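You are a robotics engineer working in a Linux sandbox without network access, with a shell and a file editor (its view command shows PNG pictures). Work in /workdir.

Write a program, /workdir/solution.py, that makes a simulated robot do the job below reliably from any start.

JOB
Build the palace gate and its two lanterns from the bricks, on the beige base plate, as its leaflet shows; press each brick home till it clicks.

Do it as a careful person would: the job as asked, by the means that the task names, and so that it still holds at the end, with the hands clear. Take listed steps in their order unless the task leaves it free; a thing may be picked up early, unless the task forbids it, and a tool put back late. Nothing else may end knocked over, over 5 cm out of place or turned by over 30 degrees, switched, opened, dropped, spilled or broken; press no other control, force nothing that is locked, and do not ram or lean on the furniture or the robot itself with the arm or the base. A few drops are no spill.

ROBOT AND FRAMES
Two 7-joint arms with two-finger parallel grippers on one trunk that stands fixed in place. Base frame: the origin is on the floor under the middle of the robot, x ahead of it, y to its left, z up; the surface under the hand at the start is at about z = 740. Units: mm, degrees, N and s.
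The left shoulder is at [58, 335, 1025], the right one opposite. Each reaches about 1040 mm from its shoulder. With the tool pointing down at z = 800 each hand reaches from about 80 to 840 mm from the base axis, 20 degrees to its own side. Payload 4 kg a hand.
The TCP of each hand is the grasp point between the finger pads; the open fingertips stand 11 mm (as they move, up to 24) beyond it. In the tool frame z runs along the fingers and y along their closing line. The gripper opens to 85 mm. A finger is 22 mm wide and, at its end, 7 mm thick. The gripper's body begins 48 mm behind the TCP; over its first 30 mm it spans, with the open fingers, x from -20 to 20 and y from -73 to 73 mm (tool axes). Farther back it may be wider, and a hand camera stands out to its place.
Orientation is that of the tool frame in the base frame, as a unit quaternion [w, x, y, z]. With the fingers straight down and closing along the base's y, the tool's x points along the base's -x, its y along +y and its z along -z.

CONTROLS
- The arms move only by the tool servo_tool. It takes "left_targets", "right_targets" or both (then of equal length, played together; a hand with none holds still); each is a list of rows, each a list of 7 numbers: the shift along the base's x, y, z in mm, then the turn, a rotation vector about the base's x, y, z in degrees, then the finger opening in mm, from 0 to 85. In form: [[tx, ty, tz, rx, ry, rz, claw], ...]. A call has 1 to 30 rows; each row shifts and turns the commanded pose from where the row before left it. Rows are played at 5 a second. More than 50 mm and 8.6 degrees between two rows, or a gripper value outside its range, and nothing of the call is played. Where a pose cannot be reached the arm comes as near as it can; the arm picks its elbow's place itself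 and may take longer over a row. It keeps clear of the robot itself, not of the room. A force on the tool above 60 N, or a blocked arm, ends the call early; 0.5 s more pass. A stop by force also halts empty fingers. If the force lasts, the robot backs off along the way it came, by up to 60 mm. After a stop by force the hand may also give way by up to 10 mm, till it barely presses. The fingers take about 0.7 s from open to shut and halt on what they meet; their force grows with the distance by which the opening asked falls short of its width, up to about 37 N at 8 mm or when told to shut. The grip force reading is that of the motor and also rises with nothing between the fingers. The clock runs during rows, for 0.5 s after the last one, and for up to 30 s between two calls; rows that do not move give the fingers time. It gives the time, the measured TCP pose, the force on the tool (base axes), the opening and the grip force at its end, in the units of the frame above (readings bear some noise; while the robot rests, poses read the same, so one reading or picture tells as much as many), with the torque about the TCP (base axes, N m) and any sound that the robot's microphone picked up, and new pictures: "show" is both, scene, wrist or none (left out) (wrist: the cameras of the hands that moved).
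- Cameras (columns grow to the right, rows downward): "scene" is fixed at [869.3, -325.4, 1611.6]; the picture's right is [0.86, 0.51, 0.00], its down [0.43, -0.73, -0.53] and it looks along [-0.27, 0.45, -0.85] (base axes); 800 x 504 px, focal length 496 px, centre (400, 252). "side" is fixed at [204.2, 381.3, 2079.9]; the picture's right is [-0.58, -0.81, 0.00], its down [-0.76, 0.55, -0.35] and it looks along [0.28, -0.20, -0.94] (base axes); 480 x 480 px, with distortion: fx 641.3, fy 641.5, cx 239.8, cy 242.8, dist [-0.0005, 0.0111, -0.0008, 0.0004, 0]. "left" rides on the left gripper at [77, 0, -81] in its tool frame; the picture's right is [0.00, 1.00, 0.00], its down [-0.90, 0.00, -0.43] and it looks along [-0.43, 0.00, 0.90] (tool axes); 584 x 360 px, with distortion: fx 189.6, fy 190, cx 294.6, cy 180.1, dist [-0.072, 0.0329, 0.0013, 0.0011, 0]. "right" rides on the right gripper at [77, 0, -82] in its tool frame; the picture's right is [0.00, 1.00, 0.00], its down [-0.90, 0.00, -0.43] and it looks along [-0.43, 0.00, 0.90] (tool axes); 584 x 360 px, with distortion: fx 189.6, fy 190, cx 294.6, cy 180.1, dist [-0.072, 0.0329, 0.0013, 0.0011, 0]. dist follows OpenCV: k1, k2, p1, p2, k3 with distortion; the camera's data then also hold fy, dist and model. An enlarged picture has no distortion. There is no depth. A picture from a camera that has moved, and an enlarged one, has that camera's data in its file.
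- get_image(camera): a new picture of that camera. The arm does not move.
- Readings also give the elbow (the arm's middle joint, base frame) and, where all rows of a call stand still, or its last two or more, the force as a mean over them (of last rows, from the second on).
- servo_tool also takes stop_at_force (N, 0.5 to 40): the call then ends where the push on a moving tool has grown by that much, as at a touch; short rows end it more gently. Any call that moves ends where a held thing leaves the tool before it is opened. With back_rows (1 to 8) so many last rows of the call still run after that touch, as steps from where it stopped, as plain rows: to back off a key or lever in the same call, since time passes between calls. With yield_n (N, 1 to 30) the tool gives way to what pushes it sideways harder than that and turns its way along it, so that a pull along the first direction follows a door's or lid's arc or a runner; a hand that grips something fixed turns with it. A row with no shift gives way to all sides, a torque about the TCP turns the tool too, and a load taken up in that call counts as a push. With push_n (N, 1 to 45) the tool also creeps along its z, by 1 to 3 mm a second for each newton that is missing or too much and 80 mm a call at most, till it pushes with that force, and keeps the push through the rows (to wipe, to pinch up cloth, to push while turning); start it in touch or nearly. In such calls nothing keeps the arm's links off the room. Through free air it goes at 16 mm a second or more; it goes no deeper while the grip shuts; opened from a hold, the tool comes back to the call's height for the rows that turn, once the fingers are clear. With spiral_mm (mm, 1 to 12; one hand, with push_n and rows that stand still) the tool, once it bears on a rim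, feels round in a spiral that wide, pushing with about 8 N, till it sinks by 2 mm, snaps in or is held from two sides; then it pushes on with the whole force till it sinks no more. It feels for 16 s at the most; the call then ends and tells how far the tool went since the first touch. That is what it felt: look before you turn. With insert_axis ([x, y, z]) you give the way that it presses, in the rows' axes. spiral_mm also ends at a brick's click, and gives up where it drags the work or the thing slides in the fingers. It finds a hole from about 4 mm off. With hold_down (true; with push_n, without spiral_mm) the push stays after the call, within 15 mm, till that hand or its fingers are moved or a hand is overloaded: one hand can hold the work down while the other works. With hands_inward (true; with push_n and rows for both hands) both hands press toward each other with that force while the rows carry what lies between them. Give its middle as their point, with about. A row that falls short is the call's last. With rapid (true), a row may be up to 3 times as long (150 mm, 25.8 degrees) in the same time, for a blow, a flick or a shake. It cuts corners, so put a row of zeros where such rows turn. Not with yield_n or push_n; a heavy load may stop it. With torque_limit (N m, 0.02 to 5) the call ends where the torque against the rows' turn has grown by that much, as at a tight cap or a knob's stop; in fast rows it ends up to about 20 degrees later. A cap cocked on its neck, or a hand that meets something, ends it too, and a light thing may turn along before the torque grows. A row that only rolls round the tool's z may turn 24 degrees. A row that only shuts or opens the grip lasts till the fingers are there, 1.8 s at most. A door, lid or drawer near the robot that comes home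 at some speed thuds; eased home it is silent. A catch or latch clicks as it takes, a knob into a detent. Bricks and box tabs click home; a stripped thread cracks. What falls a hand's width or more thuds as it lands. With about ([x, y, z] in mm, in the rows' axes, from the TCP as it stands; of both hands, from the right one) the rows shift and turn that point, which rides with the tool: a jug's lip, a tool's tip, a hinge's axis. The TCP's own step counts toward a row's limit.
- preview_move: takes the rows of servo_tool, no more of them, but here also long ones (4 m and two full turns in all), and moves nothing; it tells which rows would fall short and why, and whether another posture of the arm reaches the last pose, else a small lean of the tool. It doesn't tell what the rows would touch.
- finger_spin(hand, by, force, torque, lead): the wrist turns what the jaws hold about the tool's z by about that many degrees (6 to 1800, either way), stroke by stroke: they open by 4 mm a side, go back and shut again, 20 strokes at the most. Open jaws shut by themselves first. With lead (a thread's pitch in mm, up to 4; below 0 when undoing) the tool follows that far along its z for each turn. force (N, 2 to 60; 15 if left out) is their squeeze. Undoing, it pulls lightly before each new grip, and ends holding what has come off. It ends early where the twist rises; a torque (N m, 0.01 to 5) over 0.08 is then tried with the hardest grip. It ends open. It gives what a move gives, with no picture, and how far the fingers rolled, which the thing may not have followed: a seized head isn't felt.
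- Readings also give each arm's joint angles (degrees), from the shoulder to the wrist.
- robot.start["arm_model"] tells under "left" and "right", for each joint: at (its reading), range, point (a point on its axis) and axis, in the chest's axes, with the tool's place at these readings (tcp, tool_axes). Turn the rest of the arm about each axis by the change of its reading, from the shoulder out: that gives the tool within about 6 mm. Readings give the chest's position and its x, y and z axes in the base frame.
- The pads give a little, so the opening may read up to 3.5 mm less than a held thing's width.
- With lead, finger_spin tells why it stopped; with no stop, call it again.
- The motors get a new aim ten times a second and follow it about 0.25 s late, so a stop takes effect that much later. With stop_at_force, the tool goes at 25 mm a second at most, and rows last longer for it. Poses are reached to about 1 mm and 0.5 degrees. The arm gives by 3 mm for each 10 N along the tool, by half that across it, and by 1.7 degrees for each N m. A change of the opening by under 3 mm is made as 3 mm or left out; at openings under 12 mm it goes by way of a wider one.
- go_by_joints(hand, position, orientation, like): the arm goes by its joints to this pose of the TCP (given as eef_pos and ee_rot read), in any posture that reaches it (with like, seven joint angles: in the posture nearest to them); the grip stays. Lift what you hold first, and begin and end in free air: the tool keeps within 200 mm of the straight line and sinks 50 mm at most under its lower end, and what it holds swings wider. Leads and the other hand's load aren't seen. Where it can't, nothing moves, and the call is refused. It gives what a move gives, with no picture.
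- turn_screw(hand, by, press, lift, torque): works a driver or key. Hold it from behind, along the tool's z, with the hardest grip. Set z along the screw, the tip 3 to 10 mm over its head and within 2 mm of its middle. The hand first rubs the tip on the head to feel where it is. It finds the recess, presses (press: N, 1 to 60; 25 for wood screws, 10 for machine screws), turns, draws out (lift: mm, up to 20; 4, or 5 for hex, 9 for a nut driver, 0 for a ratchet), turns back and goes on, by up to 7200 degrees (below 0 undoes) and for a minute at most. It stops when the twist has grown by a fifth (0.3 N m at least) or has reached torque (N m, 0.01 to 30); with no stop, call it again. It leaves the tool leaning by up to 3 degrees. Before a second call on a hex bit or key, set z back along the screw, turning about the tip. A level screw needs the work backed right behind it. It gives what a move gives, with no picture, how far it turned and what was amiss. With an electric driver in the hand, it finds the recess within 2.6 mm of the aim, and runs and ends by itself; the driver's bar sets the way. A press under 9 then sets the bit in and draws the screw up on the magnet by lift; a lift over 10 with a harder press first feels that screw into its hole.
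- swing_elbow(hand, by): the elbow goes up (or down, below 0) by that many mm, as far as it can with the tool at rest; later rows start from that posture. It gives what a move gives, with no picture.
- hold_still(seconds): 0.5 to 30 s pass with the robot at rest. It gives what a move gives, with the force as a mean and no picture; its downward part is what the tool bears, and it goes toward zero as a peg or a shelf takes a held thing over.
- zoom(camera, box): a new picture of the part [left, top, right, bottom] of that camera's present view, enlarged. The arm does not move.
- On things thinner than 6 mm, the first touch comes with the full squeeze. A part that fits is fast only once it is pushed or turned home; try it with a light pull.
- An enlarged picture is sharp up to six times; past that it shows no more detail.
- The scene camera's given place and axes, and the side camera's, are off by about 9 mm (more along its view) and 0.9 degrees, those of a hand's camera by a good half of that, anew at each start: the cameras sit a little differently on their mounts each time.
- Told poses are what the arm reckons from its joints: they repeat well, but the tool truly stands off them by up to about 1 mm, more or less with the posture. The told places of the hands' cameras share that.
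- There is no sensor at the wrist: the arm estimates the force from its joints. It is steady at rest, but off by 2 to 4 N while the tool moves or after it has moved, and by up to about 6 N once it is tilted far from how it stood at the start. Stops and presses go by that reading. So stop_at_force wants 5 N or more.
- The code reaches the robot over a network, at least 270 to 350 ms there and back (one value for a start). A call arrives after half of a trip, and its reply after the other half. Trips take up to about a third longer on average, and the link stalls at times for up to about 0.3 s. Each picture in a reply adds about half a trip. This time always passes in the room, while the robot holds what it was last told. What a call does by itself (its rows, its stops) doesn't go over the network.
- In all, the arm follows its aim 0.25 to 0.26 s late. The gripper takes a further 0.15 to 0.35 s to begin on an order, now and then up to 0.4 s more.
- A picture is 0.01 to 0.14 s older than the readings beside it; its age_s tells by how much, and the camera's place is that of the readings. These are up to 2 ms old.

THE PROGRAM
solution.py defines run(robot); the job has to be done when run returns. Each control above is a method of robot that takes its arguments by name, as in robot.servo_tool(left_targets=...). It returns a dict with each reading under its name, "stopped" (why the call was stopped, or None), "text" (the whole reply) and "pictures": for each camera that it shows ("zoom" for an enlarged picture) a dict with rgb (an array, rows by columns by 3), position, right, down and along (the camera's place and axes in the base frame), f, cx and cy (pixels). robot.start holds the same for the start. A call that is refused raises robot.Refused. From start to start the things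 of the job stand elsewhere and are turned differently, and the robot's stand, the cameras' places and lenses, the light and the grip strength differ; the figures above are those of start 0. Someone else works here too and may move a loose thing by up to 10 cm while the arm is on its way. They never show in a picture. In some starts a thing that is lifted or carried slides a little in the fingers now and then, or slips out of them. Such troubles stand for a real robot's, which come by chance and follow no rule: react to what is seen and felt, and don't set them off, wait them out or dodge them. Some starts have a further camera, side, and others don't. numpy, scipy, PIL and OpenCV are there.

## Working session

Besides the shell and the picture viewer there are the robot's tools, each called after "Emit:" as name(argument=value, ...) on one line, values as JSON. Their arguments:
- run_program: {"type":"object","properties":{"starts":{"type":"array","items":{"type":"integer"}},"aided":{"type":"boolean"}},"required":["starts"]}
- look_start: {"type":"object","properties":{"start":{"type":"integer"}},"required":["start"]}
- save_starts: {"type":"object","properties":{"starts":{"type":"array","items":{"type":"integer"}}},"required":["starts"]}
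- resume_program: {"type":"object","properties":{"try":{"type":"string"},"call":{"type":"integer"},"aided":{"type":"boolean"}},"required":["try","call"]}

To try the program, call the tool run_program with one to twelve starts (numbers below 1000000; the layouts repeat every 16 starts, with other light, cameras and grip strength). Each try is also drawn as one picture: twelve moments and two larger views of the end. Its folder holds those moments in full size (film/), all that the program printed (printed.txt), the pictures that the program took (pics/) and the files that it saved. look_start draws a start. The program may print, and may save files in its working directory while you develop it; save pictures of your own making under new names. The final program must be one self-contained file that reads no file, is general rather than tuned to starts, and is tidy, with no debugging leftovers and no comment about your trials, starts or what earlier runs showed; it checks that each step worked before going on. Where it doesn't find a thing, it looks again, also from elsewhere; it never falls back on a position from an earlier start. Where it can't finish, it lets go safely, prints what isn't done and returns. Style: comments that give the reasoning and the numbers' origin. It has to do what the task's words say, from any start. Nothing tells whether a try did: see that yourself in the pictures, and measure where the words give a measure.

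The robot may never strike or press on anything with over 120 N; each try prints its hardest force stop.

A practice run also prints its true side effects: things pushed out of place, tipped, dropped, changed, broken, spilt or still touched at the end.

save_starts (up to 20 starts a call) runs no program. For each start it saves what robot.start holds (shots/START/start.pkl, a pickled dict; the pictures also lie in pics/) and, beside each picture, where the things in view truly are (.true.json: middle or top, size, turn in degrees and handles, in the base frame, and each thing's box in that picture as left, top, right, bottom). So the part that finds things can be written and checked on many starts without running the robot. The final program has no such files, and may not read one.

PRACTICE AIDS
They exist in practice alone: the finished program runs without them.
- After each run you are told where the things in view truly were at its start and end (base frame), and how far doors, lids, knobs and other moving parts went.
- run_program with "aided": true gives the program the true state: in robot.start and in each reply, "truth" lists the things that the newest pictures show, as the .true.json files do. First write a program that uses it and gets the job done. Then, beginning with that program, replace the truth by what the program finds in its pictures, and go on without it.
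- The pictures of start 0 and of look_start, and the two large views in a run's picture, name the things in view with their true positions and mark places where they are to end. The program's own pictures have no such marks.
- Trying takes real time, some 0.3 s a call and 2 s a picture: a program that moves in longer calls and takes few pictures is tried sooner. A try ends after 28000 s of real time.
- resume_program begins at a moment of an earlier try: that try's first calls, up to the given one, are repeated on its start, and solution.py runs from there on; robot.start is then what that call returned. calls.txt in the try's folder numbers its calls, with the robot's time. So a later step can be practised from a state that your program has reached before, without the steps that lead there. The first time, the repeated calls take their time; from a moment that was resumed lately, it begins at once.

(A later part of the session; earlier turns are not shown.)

```bash
cd /workdir && cat src/g_job.py; cat lib.py show.py
```

```text
# ------------------------------------------------------------------ the job

TABLE = 740.0       # from the task's description
WALL = box(-2000, 2000, 0, 500, -1000, 1500)


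class Plan:
    """Take `brick` with `hand` by `grip`, and bring it to `goal`: its seat, or a place on the table."""

    def __init__(self, cost, hand, brick, grip, goal, final):
        self.cost, self.hand, self.brick, self.grip, self.goal, self.final = cost, hand, brick, grip, goal, final


class Job:
    def __init__(self, robot):
        self.robot = robot
        self.hands = [Hand(robot, "left"), Hand(robot, "right")]
        self.plate = None       # the plate's pose, turned the way that the model is built
        self.built = 0          # how many of the model's bricks are home
        self.bricks = []        # the loose ones
        self.fixtures = []      # (solid, pose) of the leaflet and of walls
        self.ground = None      # outline within which there is certainly table

    # -------------------------------------------------------------- the room

    def assembly(self, count=None):
        return alone(PLATE) + [(KINDS[kind], local) for kind, local in MODEL[:self.built if count is None else count]]

    def other(self, hand):
        return self.hands[hand is self.hands[0]]

    def rest_pose(self, hand):
        """Drawn in and high in front of its shoulder, where the other arm has no business."""
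        return pose((hand.arm.shoulder[0] + 360, hand.arm.shoulder[1], TABLE + 270), turn(Z, 180) @ DOWN)

    def room(self, hand, without=None, plate=None, count=None, now=False):
        """The room as a hand will find it once the other one rests (or, with `now`, as it is)."""
        other = self.other(hand)
        stop = (other.tool, other.swivel) if now else (self.rest_pose(other), 0)
        centres, radii = other.arm.balls(other.arm.joints(*stop), hand_balls(48))
        plate = self.plate if plate is None else plate
        small = [(brick.shape.bounds, brick.pose) for brick in self.bricks if brick is not without]
        if plate is not None:
            small += [(shape.bounds, plate @ local) for shape, local in self.assembly(count)]
        return Room(TABLE, self.fixtures, small, (centres[radii > 4], radii[radii > 4]))

    def travel(self, hand, tool, swivel=0):
        stops = route(hand.arm, (hand.tool, hand.swivel), (tool, swivel), hand.balls(), self.room(hand, now=True))
        if stops is None:
            raise Setback(f"the {hand.name} arm has no clear way")
        log("travel", hand.name, [s[0][:3, 3].round().tolist() for s in stops])  #DBG
        hand.follow(stops)

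    def rest(self, hand):
        if not hand.parked:
            self.travel(hand, self.rest_pose(hand))
            hand.parked = True

    def viewpoint(self, hand, point, height, headings):
        """A (tool pose, swivel) from which the camera sees a point between its foot and the fingers."""
        room, shoulder = self.room(hand), hand.arm.shoulder
        bearing = np.degrees(np.arctan2(point[1] - shoulder[1], point[0] - shoulder[0]))
        for back in (0, 40, 80, 130):
            for heading in headings:
                axes = turn(Z, bearing + heading * hand.arm.side) @ DOWN
                spot = np.array([*point[:2], TABLE + height]) - axes[:, 0] * (77 - 0.17 * (height + 81))
                spot -= back * unit((spot - shoulder * (1, 0.5, 1)) * (1, 1, 0))
                tool = within_reach(hand.arm, pose(spot, axes), 705)
                found = postures(hand.arm, [tool], hand_balls(hand.opening), room, 20)
                if found and found[0] < 6:
                    return tool, found[1]
        return None

    # -------------------------------------------------------------- the first look round

    def survey(self):
        """Finds the plate, the bricks, the leaflet and any wall, and how each camera sits."""
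        views, outward = [], []
        for hand, offsets in zip(self.hands, ((-193, 47), (-53, -293))):
            side = hand.arm.side
            # Two views a hand cover the table from wall to wall; the outer one keeps the elbow near the shoulder's plane.
            for offset in offsets:
                y = hand.arm.shoulder[1] + side * offset
                self.travel(hand, pose((590, y, TABLE + 260), turn(Z, 90 * side) @ DOWN))
                views.append(hand.look_wide())
                if offset == max(offsets):
                    outward.append(hand.look([[130, 110, 460, 313]]))
        patches = beige_patches(views, TABLE)
        if not patches:
            raise Setback("the plate is not in sight")
        self.find_fixtures(views, outward, patches[0])
        for hand in self.hands[::-1]:
            self.calibrate(hand, patches[0], [view for view in views if view.hand == hand.name])
            for view in views + outward:
                if view.hand == hand.name:
                    view.camera = view.camera @ hand.mount
        self.find_fixtures(views, outward, self.plate[:2, 3])
        self.bricks = distinct([brick for view in views for brick in find_bricks(view, TABLE, self.may_lie_at)])
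        corners = [b.middle for b in self.bricks] + list(carry(self.plate, PLATE.body.corners))
        self.ground = cv2.convexHull(np.float32([corner[:2] for corner in corners]))
        self.plate = min(symmetric(PLATE, self.plate), key=self.effort)
        log("survey", self.plate[:2, 3], yaw_of(self.plate), [(p[:2, 3], yaw_of(p)) for _, p in self.fixtures], len(self.bricks), sorted(b.kind for b in self.bricks))  #DBG

    def find_fixtures(self, views, outward, plate):
        leaflet = find_leaflet(views, TABLE, plate)
        self.fixtures = [(LEAFLET, leaflet)] if leaflet is not None else []
        for hand, view in zip(self.hands, outward):
            wall = find_wall([view], TABLE, hand.arm.side, abs(hand.arm.shoulder[1]) + 70)
            if wall is not None:
                self.fixtures.append((WALL, wall))

    def calibrate(self, hand, plate, views):
        """Measures how the hand's camera sits by looking at the plate from three sides."""
        self.rest(self.other(hand))
        fits = []
        for headings, height in (((280, 260, 300), 150), ((190, 170, 210), 125), ((90, 110, 70), 150),
                                 ((235, 145), 175), ((50, 310), 175)):
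            stop = self.viewpoint(hand, plate, height, headings) if len(fits) < 3 else None
            if stop:
                self.travel(hand, *stop)
                view = hand.look_at(np.array([*plate[:2], TABLE]) + circle(12) * 100, least=1.7)
                fits += filter(None, [find_bare_plate(view, TABLE)])
        if len(fits) < 2:
            raise Setback("the plate could not be measured")
        hand.mount, self.plate, worst = mount_error(fits, TABLE)
        # The far views add the long base that shows how the camera is turned about the tool's axis.
        for view in views:
            fit = refine(view, alone(PLATE), view.camera @ inv(view.camera @ hand.mount) @ self.plate, FREE, 3.0)
            fit = refine(view, alone(PLATE), fit.pose, FREE, 1.0)
            if fit.share > 0.5 and fit.match > 0.6:
                fits.append(fit)
        hand.mount, self.plate, worst = mount_error(fits, TABLE)
        log("mount", hand.name, hand.mount[:3, 3], rotvec(hand.mount[:3, :3]), self.plate[:2, 3], yaw_of(self.plate), [round(f.match, 2) for f in fits], worst)  #DBG

    def may_lie_at(self, spot):
        point = np.array([*spot[:2], TABLE + 3])
        solids = self.fixtures + [(PLATE.body, self.plate)]
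        return spot[0] > 250 and all(solid.distance(carry(inv(place), point)) > 3 for solid, place in solids)

    def effort(self, plate):
        """How awkward the model is to reach with the plate taken this way round."""
        return sum(min([cost for cost, *_ in self.seatings(index, plate, 1)], default=300)
                   for index in range(len(MODEL)))

    # -------------------------------------------------------------- planning

    def seatings(self, index, plate=None, per_hand=999):
        """The ways (cost, hand, grip, seat) to press a brick of the model home."""
        kind, local = MODEL[index]
        plate = self.plate if plate is None else plate
        ways = []
        for hand in self.hands:
            room, count = self.room(hand, plate=plate, count=index), 0
            for grip in building_grips(kind, local[2, 3] < COURSE):
                found = count < per_hand and can_seat(hand.arm, plate @ local, grip, room)
                if found:
                    ways.append((grip.cost + found[0], hand, grip, plate @ local))
                    count += 1
        return sorted(ways, key=lambda way: way[0])

    def errand(self, hand, brick, grip, goal):
        """The cost of the way: changing hands, the distances and the roll of the wrist."""
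        arm, take, bring = hand.arm, brick.pose @ grip.tool, goal @ grip.tool
        turns = np.abs(arm.joints(take, 0) - arm.joints(bring, 0)).max()
        empty = np.abs(arm.joints(take, 0) - arm.joints(hand.tool, hand.swivel)).max()
        return 3 * hand.parked + 0.01 * norm(take[:3, 3] - bring[:3, 3]) + 0.025 * turns + 0.01 * empty

    def plan(self):
        kind = MODEL[self.built][0]
        shape = KINDS[kind]
        bricks = [brick for brick in self.bricks if brick.kind == kind]
        if not bricks:
            raise Setback(f"no loose {kind} is known")
        seatings = self.seatings(self.built)
        if not seatings:
            raise Setback(f"the place of the {kind} is out of reach")
        best = Plan(np.inf, *[None] * 5)
        for brick in bricks:
            rooms = {hand: self.room(hand, brick) for hand in self.hands}
            for cost, hand, grip, seat in seatings:
                for place in symmetric(shape, brick.pose) if cost < best.cost else ():
                    found = can_take(hand.arm, place, grip, rooms[hand])
                    if found:
                        # The brick keeps its frame; the grip and the seat are turned instead.
                        spin = inv(brick.pose) @ place
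                        turned = grip.turned(spin)
                        total = cost + found[0] + self.errand(hand, brick, turned, seat @ inv(spin))
                        if total < best.cost:
                            best = Plan(total, hand, brick, turned, seat @ inv(spin), True)
        if best.cost > seatings[0][0] + 22:
            for brick in bricks:
                relay = self.plan_relay(brick, seatings)
                if relay and relay.cost < best.cost:
                    best = relay
        if best.hand is None:
            raise Setback(f"there is no way to take a {kind}")
        return best

    def free_spots(self, brick):
        """Points on the table with room round them, the nearest to the brick's way to the plate first."""
        spots = MAP[::7, ::7].reshape(-1, 2)
        spots = spots[[cv2.pointPolygonTest(self.ground, (float(x), float(y)), True) > 15 for x, y in spots]]
        points = np.column_stack([spots, np.full(len(spots), TABLE + 3)])
        solids = [(b.shape.body, b.pose) for b in self.bricks if b is not brick] + [(PLATE.body, self.plate)]
        room = np.min([solid.distance(carry(inv(place), points)) for solid, place in solids + self.fixtures], 0)
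        room -= norm(np.array(brick.shape.half))
        cost = 0.012 * (norm(points - brick.middle) + norm(points - self.plate[:3, 3])) + 0.25 * np.maximum(35 - room, 0)
        return [(cost[i], points[i]) for i in np.argsort(cost) if room[i] > 12]

    def plan_relay(self, brick, seatings):
        """A first grip that only brings the brick to where a good second one can take it."""
        rooms = {hand: self.room(hand, brick) for hand in self.hands}
        takes = []
        for grip in fetching_grips(brick.kind):
            if takes and grip.cost > min(take[0] for take in takes) + 8:
                break
            for hand in self.hands:
                found = can_take(hand.arm, brick.pose, grip, rooms[hand])
                if found:
                    takes.append((grip.cost + found[0], hand, grip))
        takes = sorted(takes, key=lambda take: take[0])[:4]
        best, tried = None, []
        for spot_cost, spot in self.free_spots(brick) if takes else ():
            if any(norm(spot - old) < 45 for old in tried):
                continue
            tried.append(spot)
            if best and len(tried) > 8:
                break
            for yaw in range(0, 360, 30):
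                place = flat(*spot[:2], TABLE, yaw)
                first = next(((cost + found[0], hand, grip) for cost, hand, grip in takes
                              for found in [can_take(hand.arm, place, grip, rooms[hand])] if found), None)
                second = first and next((cost + found[0] for cost, hand, grip, _ in seatings[:6]
                                         for found in [can_take(hand.arm, place, grip, rooms[hand])] if found), None)
                if second is not None:
                    total = 14 + spot_cost + 0.5 * first[0] + second + 0.5 * self.errand(first[1], brick, first[2], place)
                    if best is None or total < best.cost:
                        best = Plan(total, first[1], brick, first[2], place, False)
        return best

    # -------------------------------------------------------------- taking a brick

    def sight(self, hand, brick):
        """Measures the brick from the hand's hover; False if it is not about where it was."""
        view = hand.look_at(brick.middle + circle(8) * (norm(np.array(brick.shape.half)) + 22))
        parts = alone(brick.shape)
        fit = locate(view, parts, spun(brick.pose, range(-9, 10, 3)), 9)
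        fit = fit and refine(view, parts, fit.pose, FREE[[0, 1, 2, 5]], 1.0, (30, 30, 0.15, 30))
        log("sight", brick.kind, fit and ("%.2f" % fit.match, fit.pose[:3, 3] - brick.pose[:3, 3], yaw_of(inv(brick.pose) @ fit.pose)))  #DBG
        note("sight", view, parts, fit)  #DBG
        if not fit or fit.match < 0.45 or not looks_like(view, brick.kind, fit.pose):
            return False
        brick.pose = shifted(fit.pose, Z * (brick.pose[2, 3] - fit.pose[2, 3]))
        return True

    def take(self, plan):
        hand, brick, grip = plan.hand, plan.brick, plan.grip
        self.rest(self.other(hand))
        hand.set_opening(grip.opening)
        room = self.room(hand, brick)
        self.travel(hand, shifted(brick.pose @ grip.tool, Z * HOVER), can_take(hand.arm, brick.pose, grip, room)[1])
        for _ in range(3):
            if not self.sight(hand, brick):
                raise Setback(f"the {brick.kind} is not where it was")
            tool = brick.pose @ grip.tool
            offset = norm((tool - hand.tool)[:2, 3])
            if offset > 1.5:
                hand.move(shifted(tool, Z * HOVER))
            if offset < 5:
                break
        thin = brick.shape.height < COURSE
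        hand.move(shifted(tool, Z * (3 if thin else 0)), stop_at_force=10)
        if hand.tool[2, 3] > tool[2, 3] + 5:
            raise Setback("the fingers met something on the way down")
        if thin:
            # The arm's 1 mm of doubt is much on a 6.4 mm edge: feel for the table, then clear it.
            hand.nudge(-Z * 11, pace=0.8, stop_at_force=5)
            drop = tip_length(grip.width) - tip_length(grip.opening)
            log("touch", hand.tool[2, 3] - tool[2, 3], drop)  #DBG
            hand.move(shifted(hand.tool, Z * (drop + 1.0)))
        hand.set_opening(0)
        if abs(hand.opening - grip.width) > 4:
            raise Setback(f"the fingers did not close on the {brick.kind}")
        hand.held = brick, inv(hand.tool) @ brick.pose
        log("grasp", hand.held[1][:3, 3], inv(grip.tool)[:3, 3])  #DBG
        hand.held = brick, pose(hand.held[1][:3, 3] * (1, 0, 1) + inv(grip.tool)[:3, 3] * Y, inv(grip.tool)[:3, :3])
        self.bricks.remove(brick)
        hand.nudge(Z * HOVER, pace=10)
        self.measure_held(hand)

    def measure_held(self, hand):
        """Measures where the brick sits in the fingers."""
        brick, expected = hand.held
        if hand.opening < 15:
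            raise Setback(f"the {brick.kind} slipped out")
        place = hand.tool @ expected
        view = hand.look_at(carry(place, brick.shape.hull * 1.15), most=4.0)
        parts = alone(brick.shape)
        ways = np.kron(np.eye(2), hand.tool[:3, :3].T)
        fit = refine(view, parts, place, ways, 2.0, (3, 0.3, 3, 0.2, 3, 3 if brick.shape.form == "round" else 0.3))
        fit = refine(view, parts, fit.pose, ways, 0.7, (3, 0.3, 3, 0.2, 3, 3 if brick.shape.form == "round" else 0.3))
        hand.held = brick, inv(hand.tool) @ fit.pose
        log("held %.2f" % fit.match, hand.held[1][:3, 3], "d", hand.held[1][:3, 3] - expected[:3, 3], rotvec(hand.held[1][:3, :3] @ expected[:3, :3].T))  #DBG
        note("held", view, parts, fit)  #DBG

    def put_down(self, plan):
        hand, brick = plan.hand, plan.brick
        swivel = can_take(hand.arm, plan.goal, plan.grip, self.room(hand))[1]
        self.travel(hand, shifted(plan.goal @ inv(hand.held[1]), Z * HOVER), swivel)
        self.measure_held(hand)
        hand.move(shifted(plan.goal @ inv(hand.held[1]), Z * 3), stop_at_force=10)
        hand.nudge(-Z * 8, pace=1.0, stop_at_force=5)
        hand.set_opening(plan.grip.opening)
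        brick.pose, hand.held = plan.goal, None
        self.bricks.append(brick)
        hand.nudge(Z * HOVER)

    # -------------------------------------------------------------- pressing a brick home

    def measure_seat(self, hand, local):
        """Where a seat (given on the plate) is, in the same camera's eyes as the held brick."""
        seat = self.plate @ local
        view = hand.look_at(np.vstack([carry(self.plate, PLATE.body.corners), carry(seat, PLATE.body.corners * 0.3)]),
                            least=1.8)
        brick, in_tool = hand.held
        view.hiders.append((brick.shape.bounds, hand.tool @ in_tool))
        parts = self.assembly()
        fit = refine(view, parts, self.plate, FREE[[0, 1, 2, 5]], 3.5, (30, 30, 1, 30))
        fit = refine(view, parts, fit.pose, FREE, 1.0, (30, 30, 1, 0.05, 0.05, 30))
        log("seat %.2f %.2f" % (fit.match, fit.share), fit.pose[:3, 3] - self.plate[:3, 3], rotvec(fit.pose[:3, :3] @ self.plate[:3, :3].T))  #DBG
        note("seat", view, parts, fit)  #DBG
        self.plate = flat(*fit.pose[:2, 3], TABLE, yaw_of(fit.pose))
        seat = fit.pose @ local
        return flat(*seat[:3, 3], yaw_of(seat))

    def seat(self, plan):
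        hand, brick = plan.hand, plan.brick
        local = inv(self.plate) @ plan.goal
        swivel = can_seat(hand.arm, plan.goal, plan.grip, self.room(hand))[1]
        self.travel(hand, shifted(plan.goal @ inv(hand.held[1]), Z * SEAT_HOVER), swivel)
        self.measure_held(hand)
        seat = self.measure_seat(hand, local)
        own = MODEL[self.built][1][:3, 3]
        aside = sum((unit(own - l[:3, 3]) for k, l in MODEL[:self.built]
                     if l[2, 3] == own[2] and norm(own - l[:3, 3]) < 50), np.zeros(3))
        aside = self.plate[:3, :3] @ aside * 2
        if norm(aside):
            hand.move(shifted(seat @ inv(hand.held[1]), Z * SEAT_HOVER + aside))
        hand.move(shifted(seat @ inv(hand.held[1]), Z * 8 + aside), stop_at_force=10)
        self.measure_held(hand)
        seat = self.measure_seat(hand, local)
        self.press(hand, local, seat)
        hand.set_opening(plan.grip.width + 10)
        hand.held = None
        self.built += 1
        hand.nudge(Z * 30)

    def build(self):
        while self.built < len(MODEL):
            plan = self.plan()
            log("PLAN", self.built, plan.brick.kind, plan.brick.middle, plan.hand.name, "final" if plan.final else plan.goal[:2, 3], "lean", plan.grip.lean, plan.grip.roll, "w %.0f cost %.0f" % (plan.grip.width, plan.cost))  #DBG
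            self.take(plan)
            if plan.final:
                self.seat(plan)
            else:
                self.put_down(plan)
import glob,pickle,time
def log(*a): pass
def note(*a,**k): pass
def keep_view(*a): pass
for _f in sorted(glob.glob('/workdir/src/[a-y]_*.py')): exec(compile(open(_f).read(),_f,'exec'))
def campose(p): 
    R=np.stack([p['right'],p['down'],p['along']],1); u,_,vt=np.linalg.svd(R); return pose(p['position'],u@vt)
def toolpose(st,h):
    q=st[h+'_ee_rot']; return pose(st[h+'_eef_pos'],Rotation.from_quat([*q[1:],q[0]]).as_matrix())
def mkview(es):
    rgb,f,c=stitch([e['pic'] for e in es]); e=es[0]
    return View(rgb,f,c,campose(e['pic']),e['cam'],toolpose(e['state'],e['cam']))
def load(s):
    L=pickle.load(open(f'/workdir/data/s{s}.pkl','rb'))
    sv=[mkview([e for e in L[1:] if e['tag']==t]) for t in ('survey377','survey137','survey-277','survey-37')]
    cal=[mkview([e]) for e in L[1:] if e['tag']=='cal']
    return L[0]['truth'],sv,cal
def draw(view,fits,k=1,crop=None,labels=None):
    im=cv2.resize(np.clip(view.rgb,0,255).astype(np.uint8)[:,:,::-1],None,fx=k,fy=k,interpolation=cv2.INTER_CUBIC)
    for i,f in enumerate(fits):
        if len(f.points)<12: continue
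        px=(view.project(f.points)+.5)*k-.5
        for p,w in zip(px,f.weights): cv2.circle(im,tuple(int(round(v*8)) for v in p),6 if k>1 else 3,(0,255,0) if w>.4 else (255,0,255),-1,cv2.LINE_AA,3)
        if labels: cv2.putText(im,labels[i],(int(px[:,0].min()),int(px[:,1].min())-3),0,.45,(255,255,0),1,cv2.LINE_AA)
    if crop is not None: im=im[crop[1]*k:crop[3]*k,crop[0]*k:crop[2]*k]
    return im

def notes(run):
    out=[]; f=open(f'/workdir/runs/{run}/notes.pkl','rb')
    try:
        while True: out.append(pickle.load(f))
    except Exception: pass
    return out
def noteview(N,n,camera=None):
    e=next(x for x in N if x['tag']=='view' and x['n']==n)
    v=View(cv2.imdecode(np.frombuffer(e['png'],np.uint8),1),e['f'],e['centre'],e['camera'] if camera is None else camera,e['hand'],e['tool'])
    v.hiders=[(s,e['tool']) for s in hand_solids(e['opening'])]; v.opening=e['opening']
    return v
def noteparts(e): return [(PLATE if k=='plate' else KINDS[k],l) for k,l in e['parts']]
np.set_printoptions(precision=2,suppress=True,linewidth=180,legacy='1.25')
from lib import *
import sys
# show.py run n1 n2 ... : notes' fits drawn on views (serial numbers)
N=notes(sys.argv[1]); ims=[]
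k=2 if len(sys.argv)<=6 else 1
for n in map(int,sys.argv[2:]):
    es=[e for e in N if e['n']==n and e['tag']!='view']
    v=noteview(N,n,es[0]['camera'] if es else None)
    fits=[Fit(v,noteparts(e),e['pose']) for e in es if e['pose'] is not None]
    im=draw(v,fits,k); im=cv2.resize(im,(876,538) if k==2 else (584,359),interpolation=cv2.INTER_AREA)
    cv2.putText(im,'%d %s'%(n,' '.join('%s %.2f'%(e['tag'],e['match']) for e in es)),(5,18),0,.6,(0,255,255),1,cv2.LINE_AA); ims.append(im)
c=2 if k==2 else 3
while len(ims)%c: ims.append(ims[0]*0)
cv2.imwrite('v/t.png',np.vstack([np.hstack(ims[i:i+c]) for i in range(0,len(ims),c)]))
```

```bash
cd /workdir && ls runs/012_start10 && grep -n -A400 "PLAN 0" runs/012_start10/log.txt | cut -c1-170 | head -130
```

```text
calls.txt
film
film.png
log.txt
notes.pkl
pics
printed.txt
solution.py
44:PLAN 0 grey 2x3 [516.76 143.42 749.6 ] left final lean 0 0 w 32 cost 7
45-    l 96.20 [611.8  16.6 890.3] F [-1.6  -1.77  0.53] T [0.32, -0.15, 0.27] op 48.40 0.10 sw 4 {"left joints allow a turn about the tool's z of": [100.0, -290.0]}
46-travel left [[517.0, 143.0, 808.0]]
47-    l 99.10 [516.4 143.7 808.2] F [ 0.3 -2.3  1.3] T [0.43, 0.08, 0.14] op 48.40 0.00 sw 1 
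48-    view 12
49-sight grey 2x3 ('0.78', array([-0.3 ,  0.82, -0.03]), 0.008426406102081441)
50-    l 102.10 [516.3 144.1 769.1] F [-0.5 -1.5  1.6] T [0.28, 0.01, 0.28] op 48.40 0.00 sw 1 {"left joints allow a turn about the tool's z of": [160.0, -290.0]}
51-    l 104.20 [516.4 144.  769.6] F [-0.49 -1.44  1.63] T [0.28, 0.02, 0.28] op 31.60 44.20 sw 1 {"left joints allow a turn about the tool's z of": [160.0, -290.0]}
52-grasp [-0.19 -0.12 29.6 ] [ 0.   -0.   29.92]
53-    l 105.90 [517.  144.2 807.8] F [-1.5 -0.5  0.2] T [0.19, -0.3, 0.25] op 31.60 43.60 sw 1 {"left joints allow a turn about the tool's z of": [160.0, -290.0]}
54-    view 13
55-held 0.71 [-1.27  0.29 30.75] d [-1.08  0.29  1.15] [ 0.05 -0.2   0.1 ]
56-travel left [[583.0, -61.0, 807.0]]
57-    l 109.60 [582.6 -61.2 806.9] F [-0.3 -0.1  1.9] T [0.09, 0.13, 0.07] op 31.60 44.20 sw 2 
58-    view 14
59-held 0.67 [-1.11  0.1  29.79] d [ 0.15 -0.19 -0.95] [ 0.02 -0.04 -0.11]
60-    view 15
61-seat 0.79 0.51 [-0.15  0.6  -0.23] [-0.05  0.03  0.03]
62-    l 112.50 [583.  -59.9 784.1] F [-0.6 -0.9  2.6] T [0.16, -0.03, 0.16] op 31.60 44.10 sw 2 {"left joints allow a turn about the tool's z of": [170.0, -220.0]}
63-    view 16
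64-held 0.66 [-0.7   0.22 29.21] d [ 0.41  0.11 -0.58] [0.03 0.48 0.02]
65-    view 17
66-seat 0.74 0.44 [-0.16 -0.   -0.04] [-0.05  0.03 -0.01]
67-    l 115.00 [582.4 -60.6 782.7] F [ 0.46 -0.89  3.24] T [0.15, 0.15, 0.17] op 31.60 43.40 sw 2 {"left joints allow a turn about the tool's z of": [170.0, -220.0]}
68-TRY 0 grey 2x3 [0 0 0] 0 at [ 0.03 -0.31  7.08] f0 [ 0.46 -0.89  3.24]
69-    l 116.90 [582.5 -60.7 780.3] F [0.06 0.22 6.46] T [0.17, 0.24, 0.17] op 31.60 43.30 sw 2 {"left joints allow a turn about the tool's z of": [170.0, -220.0]}
70-   P [-0.47  0.17  4.68] [0.11 0.1  0.2 ] F [ 1.15 -0.24  3.22] 
71-    l 118.60 [582.6 -60.7 780.2] F [-0.59  0.77  9.19] T [0.22, 0.31, 0.16] op 31.60 44.00 sw 2 {"left joints allow a turn about the tool's z of": [170.0, -220.0]}
72-   P [-0.52  0.08  4.58] [0.11 0.1  0.2 ] F [1.96 0.02 5.95] 
73-    l 120.20 [582.7 -60.8 780.2] F [-1.21  1.27 11.9 ] T [0.3, 0.37, 0.17] op 31.60 44.10 sw 2 {"left joints allow a turn about the tool's z of": [170.0, -220.0]}
74-   P [-0.61  0.08  4.58] [ 0.16 -0.    0.35] F [2.71 0.29 8.66] 
75-    l 121.90 [582.8 -60.9 780.1] F [-2.39  2.25 15.99] T [0.35, 0.48, 0.16] op 31.60 43.80 sw 2 {"left joints allow a turn about the tool's z of": [170.0, -220.0]}
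76-   P [-0.69  0.07  4.49] [ 0.22 -0.1   0.2 ] F [ 4.17  0.78 12.75] 
77-    l 123.50 [582.9 -61.  780.1] F [-2.02  1.73 18.33] T [0.38, 0.51, 0.17] op 31.60 43.50 sw 2 {"left joints allow a turn about the tool's z of": [170.0, -220.0]}
78-   P [-0.88  0.01  4.48] [ 0.16 -0.    0.2 ] F [ 3.53  0.74 15.09] 
79-    l 125.20 [582.9 -61.2 780.1] F [-3.82  3.27 22.51] T [0.22, 0.54, 0.11] op 31.60 43.80 sw 2 {"left joints allow a turn about the tool's z of": [170.0, -220.0]}
80-   P [-1.07 -0.09  4.48] [-0.25  0.03  0.2 ] F [ 5.79  1.46 19.27] 
81-    l 126.80 [583.2 -61.4 780.1] F [-5.06  4.56 25.28] T [0.22, 0.6, 0.09] op 31.60 44.40 sw 2 {"left joints allow a turn about the tool's z of": [170.0, -220.0]}
82-   P [-1.37 -0.17  4.48] [-0.09 -0.02  0.2 ] F [ 7.54  1.84 22.04] 
83-    l 128.50 [583.5 -61.7 780.1] F [-5.81  5.21 27.91] T [0.23, 0.62, 0.08] op 31.60 43.90 sw 2 {"left joints allow a turn about the tool's z of": [170.0, -220.0]}
84-   P [-1.79 -0.26  4.48] [-0.09 -0.02  0.2 ] F [ 8.48  2.14 24.67] 
85-    l 130.20 [583.7 -61.7 780. ] F [-6.52  5.61 31.82] T [0.2, 0.64, 0.09] op 31.60 43.80 sw 2 {"left joints allow a turn about the tool's z of": [170.0, -220.0]}
86-   P [-2.02 -0.44  4.38] [-0.1   0.24  0.2 ] F [ 9.2   2.53 28.58] 
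87-RESULT 0 grey 2x3 [0 0 0] 0 no F 29 rel [-2.02 -0.44  4.38]
88-    l 132.20 [582.4 -60.5 784.6] F [-0.1 -0.9  1.2] T [0.18, 0.17, 0.04] op 31.60 43.90 sw 2 {"left joints allow a turn about the tool's z of": [170.0, -220.0]}
89-    view 18
90-held 0.66 [-0.75  0.29 29.9 ] d [-0.05  0.08  0.69] [-0.04 -0.47 -0.04]
91-    view 19
92-seat 0.75 0.44 [-0.45 -0.14 -0.16] [-0.05  0.03  0.26]
93-    l 134.80 [581.8 -60.5 782.9] F [ 0.81 -1.59  2.02] T [0.29, 0.24, 0.17] op 31.60 43.60 sw 2 {"left joints allow a turn about the tool's z of": [170.0, -220.0]}
94-TRY 0 grey 2x3 [0 0 0] 0 at [-0.3  -0.24  6.71] f0 [ 0.81 -1.59  2.02]
95-    l 136.70 [581.8 -60.4 779.5] F [ 1.07 -1.55  4.09] T [0.32, 0.22, 0.26] op 31.60 43.90 sw 2 {"left joints allow a turn about the tool's z of": [170.0, -220.0]}
96-   P [0.02 0.43 3.31] [0.18 0.04 0.07] F [-0.1  -0.24  2.07] 
97-    l 138.30 [581.8 -60.4 779.3] F [ 0.01 -0.67  7.7 ] T [0.34, 0.25, 0.26] op 31.60 43.30 sw 2 {"left joints allow a turn about the tool's z of": [170.0, -220.0]}
98-   P [0.02 0.43 3.11] [0.18 0.04 0.07] F [1.2  0.19 5.68] 
99-    l 140.00 [581.9 -60.5 779.1] F [-1.09  0.21 10.75] T [0.39, 0.29, 0.25] op 31.60 43.60 sw 2 {"left joints allow a turn about the tool's z of": [170.0, -220.0]}
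100-   P [-0.12  0.39  2.91] [0.18 0.04 0.07] F [2.53 0.66 8.73] 
101-    l 141.70 [582.1 -60.7 779. ] F [-1.8   0.79 13.46] T [0.39, 0.31, 0.27] op 31.60 43.60 sw 2 {"left joints allow a turn about the tool's z of": [170.0, -220.0]}
102-   P [-0.45  0.3   2.81] [0.13 0.14 0.13] F [ 3.4   0.96 11.44] 
103-    l 143.30 [582.4 -61.  778.6] F [-2.07  1.47 17.38] T [0.29, 0.37, 0.26] op 31.60 44.20 sw 2 {"left joints allow a turn about the tool's z of": [170.0, -220.0]}
104-   P [-0.91  0.18  2.41] [0.07 0.24 0.13] F [ 4.12  0.83 15.36] 
105-    l 145.00 [582.7 -61.2 775.8] F [-1.96  2.05 17.95] T [0.19, 0.33, 0.38] op 31.60 44.00 sw 2 {"left joints allow a turn about the tool's z of": [180.0, -220.0], 'h
106-   P [-1.24  0.03 -0.39] [0.07 0.24 0.13] F [ 4.55  0.43 15.93] click
107-RESULT 0 grey 2x3 [0 0 0] 0 clicked F 16 rel [-1.24  0.03 -0.39]
108-    l 146.50 [582.7 -61.1 775.9] F [ 1.63 -0.84  7.59] T [0.06, 0.19, 0.39] op 31.60 44.10 sw 2 {"left joints allow a turn about the tool's z of": [170.0, -220.0]}
109-    l 148.00 [581.9 -60.1 773.5] F [ 1.58 -0.86  4.95] T [0.2, 0.39, 0.17] op 42.40 0.00 sw 2 {"left joints allow a turn about the tool's z of": [170.0, -220.0]}
110-    l 149.20 [581.8 -60.2 803.8] F [-1.1 -1.9  1.6] T [0.37, -0.11, 0.2] op 42.40 0.00 sw 2 {"left joints allow a turn about the tool's z of": [170.0, -220.0]}
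111-PLAN 1 grey 2x3 [ 506.2  -389.04  749.6 ] right final lean 0 0 w 32 cost 12
112-travel left [[561.0, 163.0, 907.0], [420.0, 330.0, 1010.0]]
113-    l 151.70 [560.6 163.  907.1] F [ 0.6 -0.6  2.2] T [0.1, 0.05, 0.05] op 42.40 0.00 sw 2 
114-    l 153.90 [ 419.8  330.1 1009.7] F [ 1.  -1.4  0.9] T [0.37, 0.18, 0.16] op 42.40 0.10 sw 0 
115-    r 155.40 [ 419.9 -330.5 1010.1] F [-0.72  0.08 -0.5 ] T [-0.05, 0.01, -0.06] op 48.40 0.10 sw 1 {"right joints allow a turn about the tool's z of": [180.0, -180.0
116-travel right [[506.0, -389.0, 808.0]]
117-    r 158.10 [ 506.  -388.6  807.7] F [-1.7  0.4  2.2] T [-0.06, -0.15, -0.04] op 48.40 0.00 sw 1 
118-    view 20
119-sight grey 2x3 ('0.61', array([ 0.89, -0.29, -0.05]), -0.2018505432395505)
120-    r 161.00 [ 507.1 -389.5  770.1] F [0.3 0.8 0.7] T [-0.01, 0.12, -0.07] op 48.40 0.10 sw 1 {"right joints allow a turn about the tool's z of": [270.0, -200.0]}
121-    r 163.20 [ 507.3 -389.6  770.5] F [-0.03  0.81  0.84] T [0.0, 0.0, -0.08] op 31.60 43.70 sw 1 {"right joints allow a turn about the tool's z of": [270.0, -200.0]}
122-grasp [-0.02 -0.32 30.5 ] [ 0.   -0.   29.92]
123-    r 164.90 [ 507.  -389.6  808.4] F [-1.1  0.3 -1.5] T [-0.14, -0.04, -0.06] op 31.60 43.80 sw 1 {"right joints allow a turn about the tool's z of": [260.0, -200.0]
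124-    view 21
125-held 0.62 [-0.65  1.5  31.13] d [-0.63  1.5   0.63] [ 0.11 -0.11  0.43]
126-travel right [[507.0, -390.0, 838.0], [538.0, 8.0, 838.0], [538.0, 8.0, 808.0]]
127-    r 166.80 [ 507.1 -390.   837.7] F [-0.6  1.9 -1.9] T [-0.42, -0.06, 0.02] op 31.60 43.90 sw 3 
128-    r 170.60 [537.5   7.8 837.1] F [-1.  -0.2 -0.2] T [0.04, -0.11, 0.06] op 31.60 44.00 sw 4 
129-    r 171.80 [536.9   7.9 806.9] F [-0.8 -0.2  0.5] T [0.05, -0.04, 0.16] op 31.60 43.80 sw 2 
130-    view 22
131-held 0.14 [ 1.76  1.26 26.64] d [ 2.41 -0.24 -4.49] [-0.04  1.25 -0.05]
132-    view 23
133-seat 0.70 0.43 [ 1.77 -2.33 -0.21] [ 0.01 -0.02 -0.5 ]
134-    r 174.90 [541.2   4.  781.6] F [0.8 0.4 0.2] T [0.02, 0.21, -0.12] op 31.60 43.80 sw 2 {"right joints allow a turn about the tool's z of": [300.0, -120.0]}
135-    view 24
136-held 0.55 [-2.44 -0.04 30.13] d [-4.2  -1.3   3.49] [-0.29 -1.26 -0.09]
137-    view 25
138-seat 0.65 0.33 [-0.06 -0.03  0.17] [-0.01 -0.01 -0.02]
139-    r 177.50 [538.7  10.1 783.3] F [-0.79 -0.37 -0.2 ] T [0.04, -0.17, -0.18] op 31.60 44.20 sw 2 {"right joints allow a turn about the tool's z of": [300.0, -120.0]}
140-TRY 1 grey 2x3 [1 0 0] 2.40 at [-0.02 -0.14  6.61] f0 [-0.79 -0.37 -0.2 ]
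141-    r 179.30 [539.2  10.7 780.9] F [-1.19 -0.34  5.27] T [-0.09, -0.12, -0.17] op 31.60 43.90 sw 2 {"right joints allow a turn about the tool's z of": [300.0, -120.0]
142-   P [ 2.45 -0.71  4.22] [-0.11  0.18  0.02] F [0.23 0.33 5.47] 
143-    r 181.00 [539.2  10.7 780.8] F [-2.04 -1.07  8.63] T [-0.14, -0.04, -0.17] op 31.60 43.60 sw 2 {"right joints allow a turn about the tool's z of": [300.0, -120.0]
144-   P [ 2.42 -0.66  4.12] [-0.01  0.23  0.02] F [0.05 1.43 8.83] 
145-    r 182.70 [539.4  10.8 780.8] F [-2.79 -1.68 11.83] T [-0.18, 0.03, -0.17] op 31.60 44.30 sw 2 {"right joints allow a turn about the tool's z of": [300.0, -120.0]}
146-   P [ 2.4  -0.88  4.12] [-0.01  0.23  0.02] F [-0.08  2.39 12.03] 
147-    r 184.30 [539.5  10.9 780.8] F [-3.02 -1.79 15.99] T [-0.18, 0.11, -0.18] op 31.60 43.90 sw 2 {"right joints allow a turn about the tool's z of": [300.0, -120.0]}
148-   P [ 2.46 -1.07  4.12] [-0.11  0.18  0.02] F [-0.05  2.64 16.19] 
149-    r 186.00 [539.6  11.  780.8] F [-3.79 -2.46 19.2 ] T [-0.28, 0.1, -0.15] op 31.60 43.80 sw 2 {"right joints allow a turn about the tool's z of": [300.0, -120.0]}
150-   P [ 2.46 -1.16  4.12] [-0.01  0.23  0.18] F [-0.22  3.65 19.4 ] 
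151-    r 187.80 [539.8  11.  780.6] F [-4.37 -2.97 22.13] T [-0.31, 0.16, -0.14] op 31.60 43.90 sw 2 {"right joints allow a turn about the tool's z of": [300.0, -120.0]}
152-   P [ 2.36 -1.34  3.92] [-0.01  0.23  0.18] F [-0.36  4.41 22.33] 
153-    r 189.50 [540.3  11.3 780.5] F [-4.99 -3.48 26.11] T [-0.36, 0.03, -0.16] op 31.60 43.50 sw 2 {"right joints allow a turn about the tool's z of": [300.0, -120.0]}
154-   P [ 2.36 -2.05  3.82] [-0.27  0.22  0.18] F [-0.47  5.21 26.31] 
155-    r 191.20 [540.9  12.1 780.6] F [-5.65 -4.03 28.4 ] T [-0.12, 0.33, -0.12] op 31.60 44.10 sw 2 {"right joints allow a turn about the tool's z of": [300.0, -120.0]}
156-   P [ 2.76 -3.03  3.92] [-0.37  0.16  0.18] F [-0.59  6.05 28.6 ] 
157-    r 192.90 [541.2  12.5 780.5] F [-5.18 -3.36 30.87] T [-0.31, 0.3, -0.15] op 31.60 44.20 sw 2 {"right joints allow a turn about the tool's z of": [300.0, -120.0]}
158-   P [ 2.98 -3.55  3.81] [-0.47  0.11  0.18] F [-0.27  5.3  31.07] 
159-RESULT 1 grey 2x3 [1 0 0] 2.40 no F 31 rel [ 2.98 -3.55  3.81]
160-    r 194.90 [539.   10.9 785.5] F [-0.9  0.6 -1.1] T [-0.03, -0.11, -0.05] op 31.60 43.60 sw 3 {"right joints allow a turn about the tool's z of": [300.0, -120.0]}
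161-    view 26
162-held 0.57 [-3.    0.06 30.56] d [-0.56  0.1   0.43] [ 0.05 -0.63 -0.05]
163-    view 27
164-seat 0.62 0.31 [ 0.35  0.3  -0.08] [-0.   -0.02 -0.02]
165-    r 197.40 [539.1   9.1 783.4] F [-1.32  2.02 -0.62] T [-0.24, -0.2, 0.01] op 31.60 43.90 sw 3 {"right joints allow a turn about the tool's z of": [300.0, -120.0]}
166-TRY 1 grey 2x3 [1 0 0] 1.80 at [-0.06 -1.06  6.5 ] f0 [-1.32  2.02 -0.62]
167-    r 199.30 [539.4   9.6 780.9] F [-1.43  1.2   3.23] T [-0.32, -0.02, -0.03] op 31.60 43.20 sw 3 {"right joints allow a turn about the tool's z of": [300.0, -120.0]
168-   P [1.23 0.12 4.  ] [ 0.03 -0.06 -0.43] F [-0.64  0.52  3.85] 
169-    r 201.00 [539.7   9.9 780.9] F [-2.21  0.16  6.66] T [-0.3, -0.06, -0.07] op 31.60 43.70 sw 3 {"right joints allow a turn about the tool's z of": [300.0, -120.0]}
170-   P [ 1.27 -0.32  4.  ] [-0.02  0.04 -0.43] F [-1.12  1.73  7.28] 
171-    r 202.70 [539.7  10.  780.8] F [-2.36  0.18  9.29] T [-0.34, -0.1, -0.06] op 31.60 43.40 sw 3 {"right joints allow a turn about the tool's z of": [300.0, -120.0]}
172-   P [ 1.28 -0.49  3.91] [-0.24  0.18 -0.43] F [-1.03  1.85  9.91] 
173-    r 204.30 [539.7  10.1 780.7] F [-3.91 -0.88 13.77] T [-0.45, -0.17, -0.12] op 31.60 43.70 sw 3 {"right joints allow a turn about the tool's z of": [300.0, -120.0]
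```

```bash
cd /workdir && for r in 012_start6 012_start10; do echo $r; grep -E "RESULT|PLAN|^held|^seat|view" runs/$r/log.txt | awk '/view/{v=$2;next}{print v": "$0}' | sed -n '/PLAN 1/,$p' | cut -c1-130; done
```

```text
012_start6
17: PLAN 1 grey 2x3 [786.43 143.63 749.6 ] left final lean 10 0 w 32 cost 22
19: held 0.68 [-2.46  0.38 32.99] d [0.3  0.38 0.67] [ 0.09 -0.64 -0.05]
20: held 0.70 [-3.11  0.21 32.16] d [-0.65 -0.17 -0.83] [-0.11 -0.    0.06]
21: seat 0.86 0.77 [-3.34  0.93  0.04] [0.05 0.01 0.4 ]
22: held 0.67 [-2.13  0.24 31.93] d [ 0.98  0.04 -0.23] [ 0.02  0.26 -0.02]
23: seat 0.84 0.71 [-0.14 -0.06  0.1 ] [0.04 0.   0.  ]
23: RESULT 1 grey 2x3 [1 0 0] 2.40 clicked F 20 rel [ 0.58  0.45 -0.04]
23: PLAN 2 red 2x2 [440.57 177.52 749.6 ] left final lean 0 0 w 32 cost 6
25: held 0.70 [-0.34 -0.08 27.52] d [-0.7  -0.08  0.32] [ 0.01 -0.81  0.04]
26: held 0.66 [-1.01  0.25 27.36] d [-0.67  0.34 -0.16] [0.08 0.13 0.  ]
27: seat 0.79 0.57 [-0.89  0.48  0.25] [ 0.03 -0.01  0.25]
28: held 0.69 [-0.62  0.25 27.61] d [ 0.4  -0.01  0.25] [0.02 0.19 0.03]
29: seat 0.77 0.55 [0.37 0.11 0.49] [ 0.04 -0.    0.01]
29: RESULT 2 red 2x2 [0 1 0] 2.40 no F 25 rel [1.42 2.63 2.52]
30: held 0.65 [-0.72  0.57 27.31] d [-0.11  0.32 -0.3 ] [ 0.03 -1.3   0.01]
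31: seat 0.77 0.55 [ 0.2  -0.84  0.55] [0.04 0.01 0.03]
31: RESULT 2 red 2x2 [0 1 0] 1.80 no F 25 rel [1.01 2.05 2.77]
32: held 0.65 [-0.35  0.54 26.57] d [ 0.38 -0.03 -0.74] [ 0.03 -0.27 -0.05]
33: seat 0.76 0.55 [ 0.35 -0.39  0.65] [0.03 0.01 0.04]
33: RESULT 2 red 2x2 [0 1 0] 1.20 no F 27 rel [1.3  1.4  3.72]
34: held 0.68 [-0.3   0.38 25.86] d [ 0.04 -0.17 -0.71] [-0.12 -0.4   0.1 ]
35: seat 0.78 0.55 [ 0.29 -0.03  0.32] [ 0.03 -0.01  0.06]
35: RESULT 2 red 2x2 [0 1 0] 0.60 no F 26 rel [2.44 0.98 4.14]
36: held 0.69 [-0.56  0.26 26.37] d [-0.25 -0.11  0.51] [-0.16 -0.16  0.16]
37: seat 0.78 0.54 [ 0.65 -0.23  0.35] [ 0.03 -0.    0.03]
37: RESULT 2 red 2x2 [0 1 0] 0 no F 26 rel [2.29 0.37 3.21]
38: held 0.66 [-0.47  0.47 26.06] d [ 0.09  0.21 -0.3 ] [ 0.   -0.25  0.01]
39: seat 0.77 0.55 [ 0.25 -0.47  0.28] [ 0.03 -0.    0.04]
39: RESULT 2 red 2x2 [0 1 0] 0 no F 25 rel [ 1.41 -0.09  3.99]
40: held 0.68 [-0.61  0.39 26.61] d [-0.14 -0.08  0.55] [-0.07 -0.01 -0.04]
41: seat 0.78 0.53 [-0.24  0.35  0.38] [ 0.03 -0.   -0.11]
012_start10
19: PLAN 1 grey 2x3 [ 506.2  -389.04  749.6 ] right final lean 0 0 w 32 cost 12
21: held 0.62 [-0.65  1.5  31.13] d [-0.63  1.5   0.63] [ 0.11 -0.11  0.43]
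22: held 0.14 [ 1.76  1.26 26.64] d [ 2.41 -0.24 -4.49] [-0.04  1.25 -0.05]
23: seat 0.70 0.43 [ 1.77 -2.33 -0.21] [ 0.01 -0.02 -0.5 ]
24: held 0.55 [-2.44 -0.04 30.13] d [-4.2  -1.3   3.49] [-0.29 -1.26 -0.09]
25: seat 0.65 0.33 [-0.06 -0.03  0.17] [-0.01 -0.01 -0.02]
25: RESULT 1 grey 2x3 [1 0 0] 2.40 no F 31 rel [ 2.98 -3.55  3.81]
26: held 0.57 [-3.    0.06 30.56] d [-0.56  0.1   0.43] [ 0.05 -0.63 -0.05]
27: seat 0.62 0.31 [ 0.35  0.3  -0.08] [-0.   -0.02 -0.02]
27: RESULT 1 grey 2x3 [1 0 0] 1.80 no F 32 rel [ 1.25 -1.72  3.31]
28: held 0.60 [-2.81  0.73 29.25] d [ 0.18  0.67 -1.31] [ 0.11 -0.93 -0.05]
29: seat 0.66 0.31 [ 0.21 -0.1   0.18] [-0.   -0.02 -0.03]
29: RESULT 1 grey 2x3 [1 0 0] 1.20 no F 33 rel [ 1.29 -1.92  4.24]
30: held 0.58 [-3.37  0.31 30.16] d [-0.55 -0.42  0.91] [-0.06 -0.56  0.13]
31: seat 0.64 0.31 [0.33 0.3  0.14] [-0.   -0.02  0.1 ]
31: RESULT 1 grey 2x3 [1 0 0] 0.60 no F 32 rel [ 0.11 -1.89  3.12]
32: held 0.55 [-3.02 -0.02 29.45] d [ 0.35 -0.34 -0.71] [-0.04 -0.82  0.13]
33: seat 0.64 0.32 [-0.08  0.25  0.24] [-0.   -0.02  0.22]
33: RESULT 1 grey 2x3 [1 0 0] 0 clicked F 19 rel [ 0.04 -0.51 -0.28]
33: PLAN 2 red 2x2 [ 571.   -187.28  749.6 ] right final lean 0 0 w 32 cost 4
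35: held 0.61 [-0.96  0.84 28.34] d [-0.39  0.84  0.24] [-0.07 -1.75  0.47]
36: held 0.60 [-1.55  0.58 28.49] d [-0.59 -0.27  0.15] [-0.09  0.31  0.08]
37: seat 0.80 0.82 [ 0.57  0.4  -0.23] [ 0.01 -0.01 -0.05]
38: held 0.56 [-1.11 -0.03 27.88] d [ 0.43 -0.61 -0.61] [-0.16  0.2  -0.03]
39: seat 0.79 0.74 [-0.21  0.04 -0.01] [ 0.01 -0.01 -0.  ]
39: RESULT 2 red 2x2 [0 1 0] 2.40 no F 27 rel [1.19 2.01 3.53]
40: held 0.58 [-1.36  0.39 28.08] d [-0.25  0.41  0.2 ] [ 0.06 -0.28 -0.1 ]
41: seat 0.80 0.74 [ 0.64  0.22 -0.11] [ 0.   -0.01  0.06]
41: RESULT 2 red 2x2 [0 1 0] 1.80 no F 25 rel [1.15 2.07 3.72]
42: held 0.57 [-1.45 -0.19 28.7 ] d [-0.09 -0.57  0.62] [-0.    0.04 -0.21]
43: seat 0.79 0.73 [ 0.16  0.29 -0.16] [ 0.   -0.01  0.05]
43: RESULT 2 red 2x2 [0 1 0] 1.20 no F 25 rel [0.8  0.82 3.05]
44: held 0.56 [-1.13  0.06 28.64] d [ 0.33  0.25 -0.06] [ 0.03 -0.11  0.02]
45: seat 0.79 0.74 [ 0.52  0.38 -0.14] [ 0.01 -0.02  0.06]
45: RESULT 2 red 2x2 [0 1 0] 0.60 no F 24 rel [0.41 0.71 3.19]
46: held 0.56 [-1.2   0.19 28.57] d [-0.07  0.13 -0.06] [ 0.02 -0.21  0.05]
47: seat 0.79 0.74 [ 0.5   0.2  -0.07] [ 0.01 -0.02  0.06]
47: RESULT 2 red 2x2 [0 1 0] 0 no F 26 rel [ 0.95 -0.02  3.09]
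48: held 0.56 [-1.32  0.07 28.7 ] d [-0.11 -0.12  0.12] [ 0.1   0.01 -0.08]
49: seat 0.79 0.74 [ 0.55  0.04 -0.06] [-0.   -0.01  0.06]
49: RESULT 2 red 2x2 [0 1 0] 0 no F 26 rel [0.6  0.42 3.04]
50: held 0.58 [-1.32  0.01 28.4 ] d [-0.01 -0.06 -0.3 ] [-0.02 -0.02  0.11]
51: seat 0.79 0.74 [ 0.15  0.16 -0.15] [ 0.01 -0.01  0.04]
```

```bash
cd /workdir && python3 show.py 012_start6 38 39 && cp v/t.png v/t1.png && python3 show.py 012_start10 48 49 && python3 -c "
import cv2,numpy as np
cv2.imwrite('v/t.png',np.vstack([cv2.imread('v/t1.png'),cv2.imread('v/t.png')]))"
```

```text
(no output)
```

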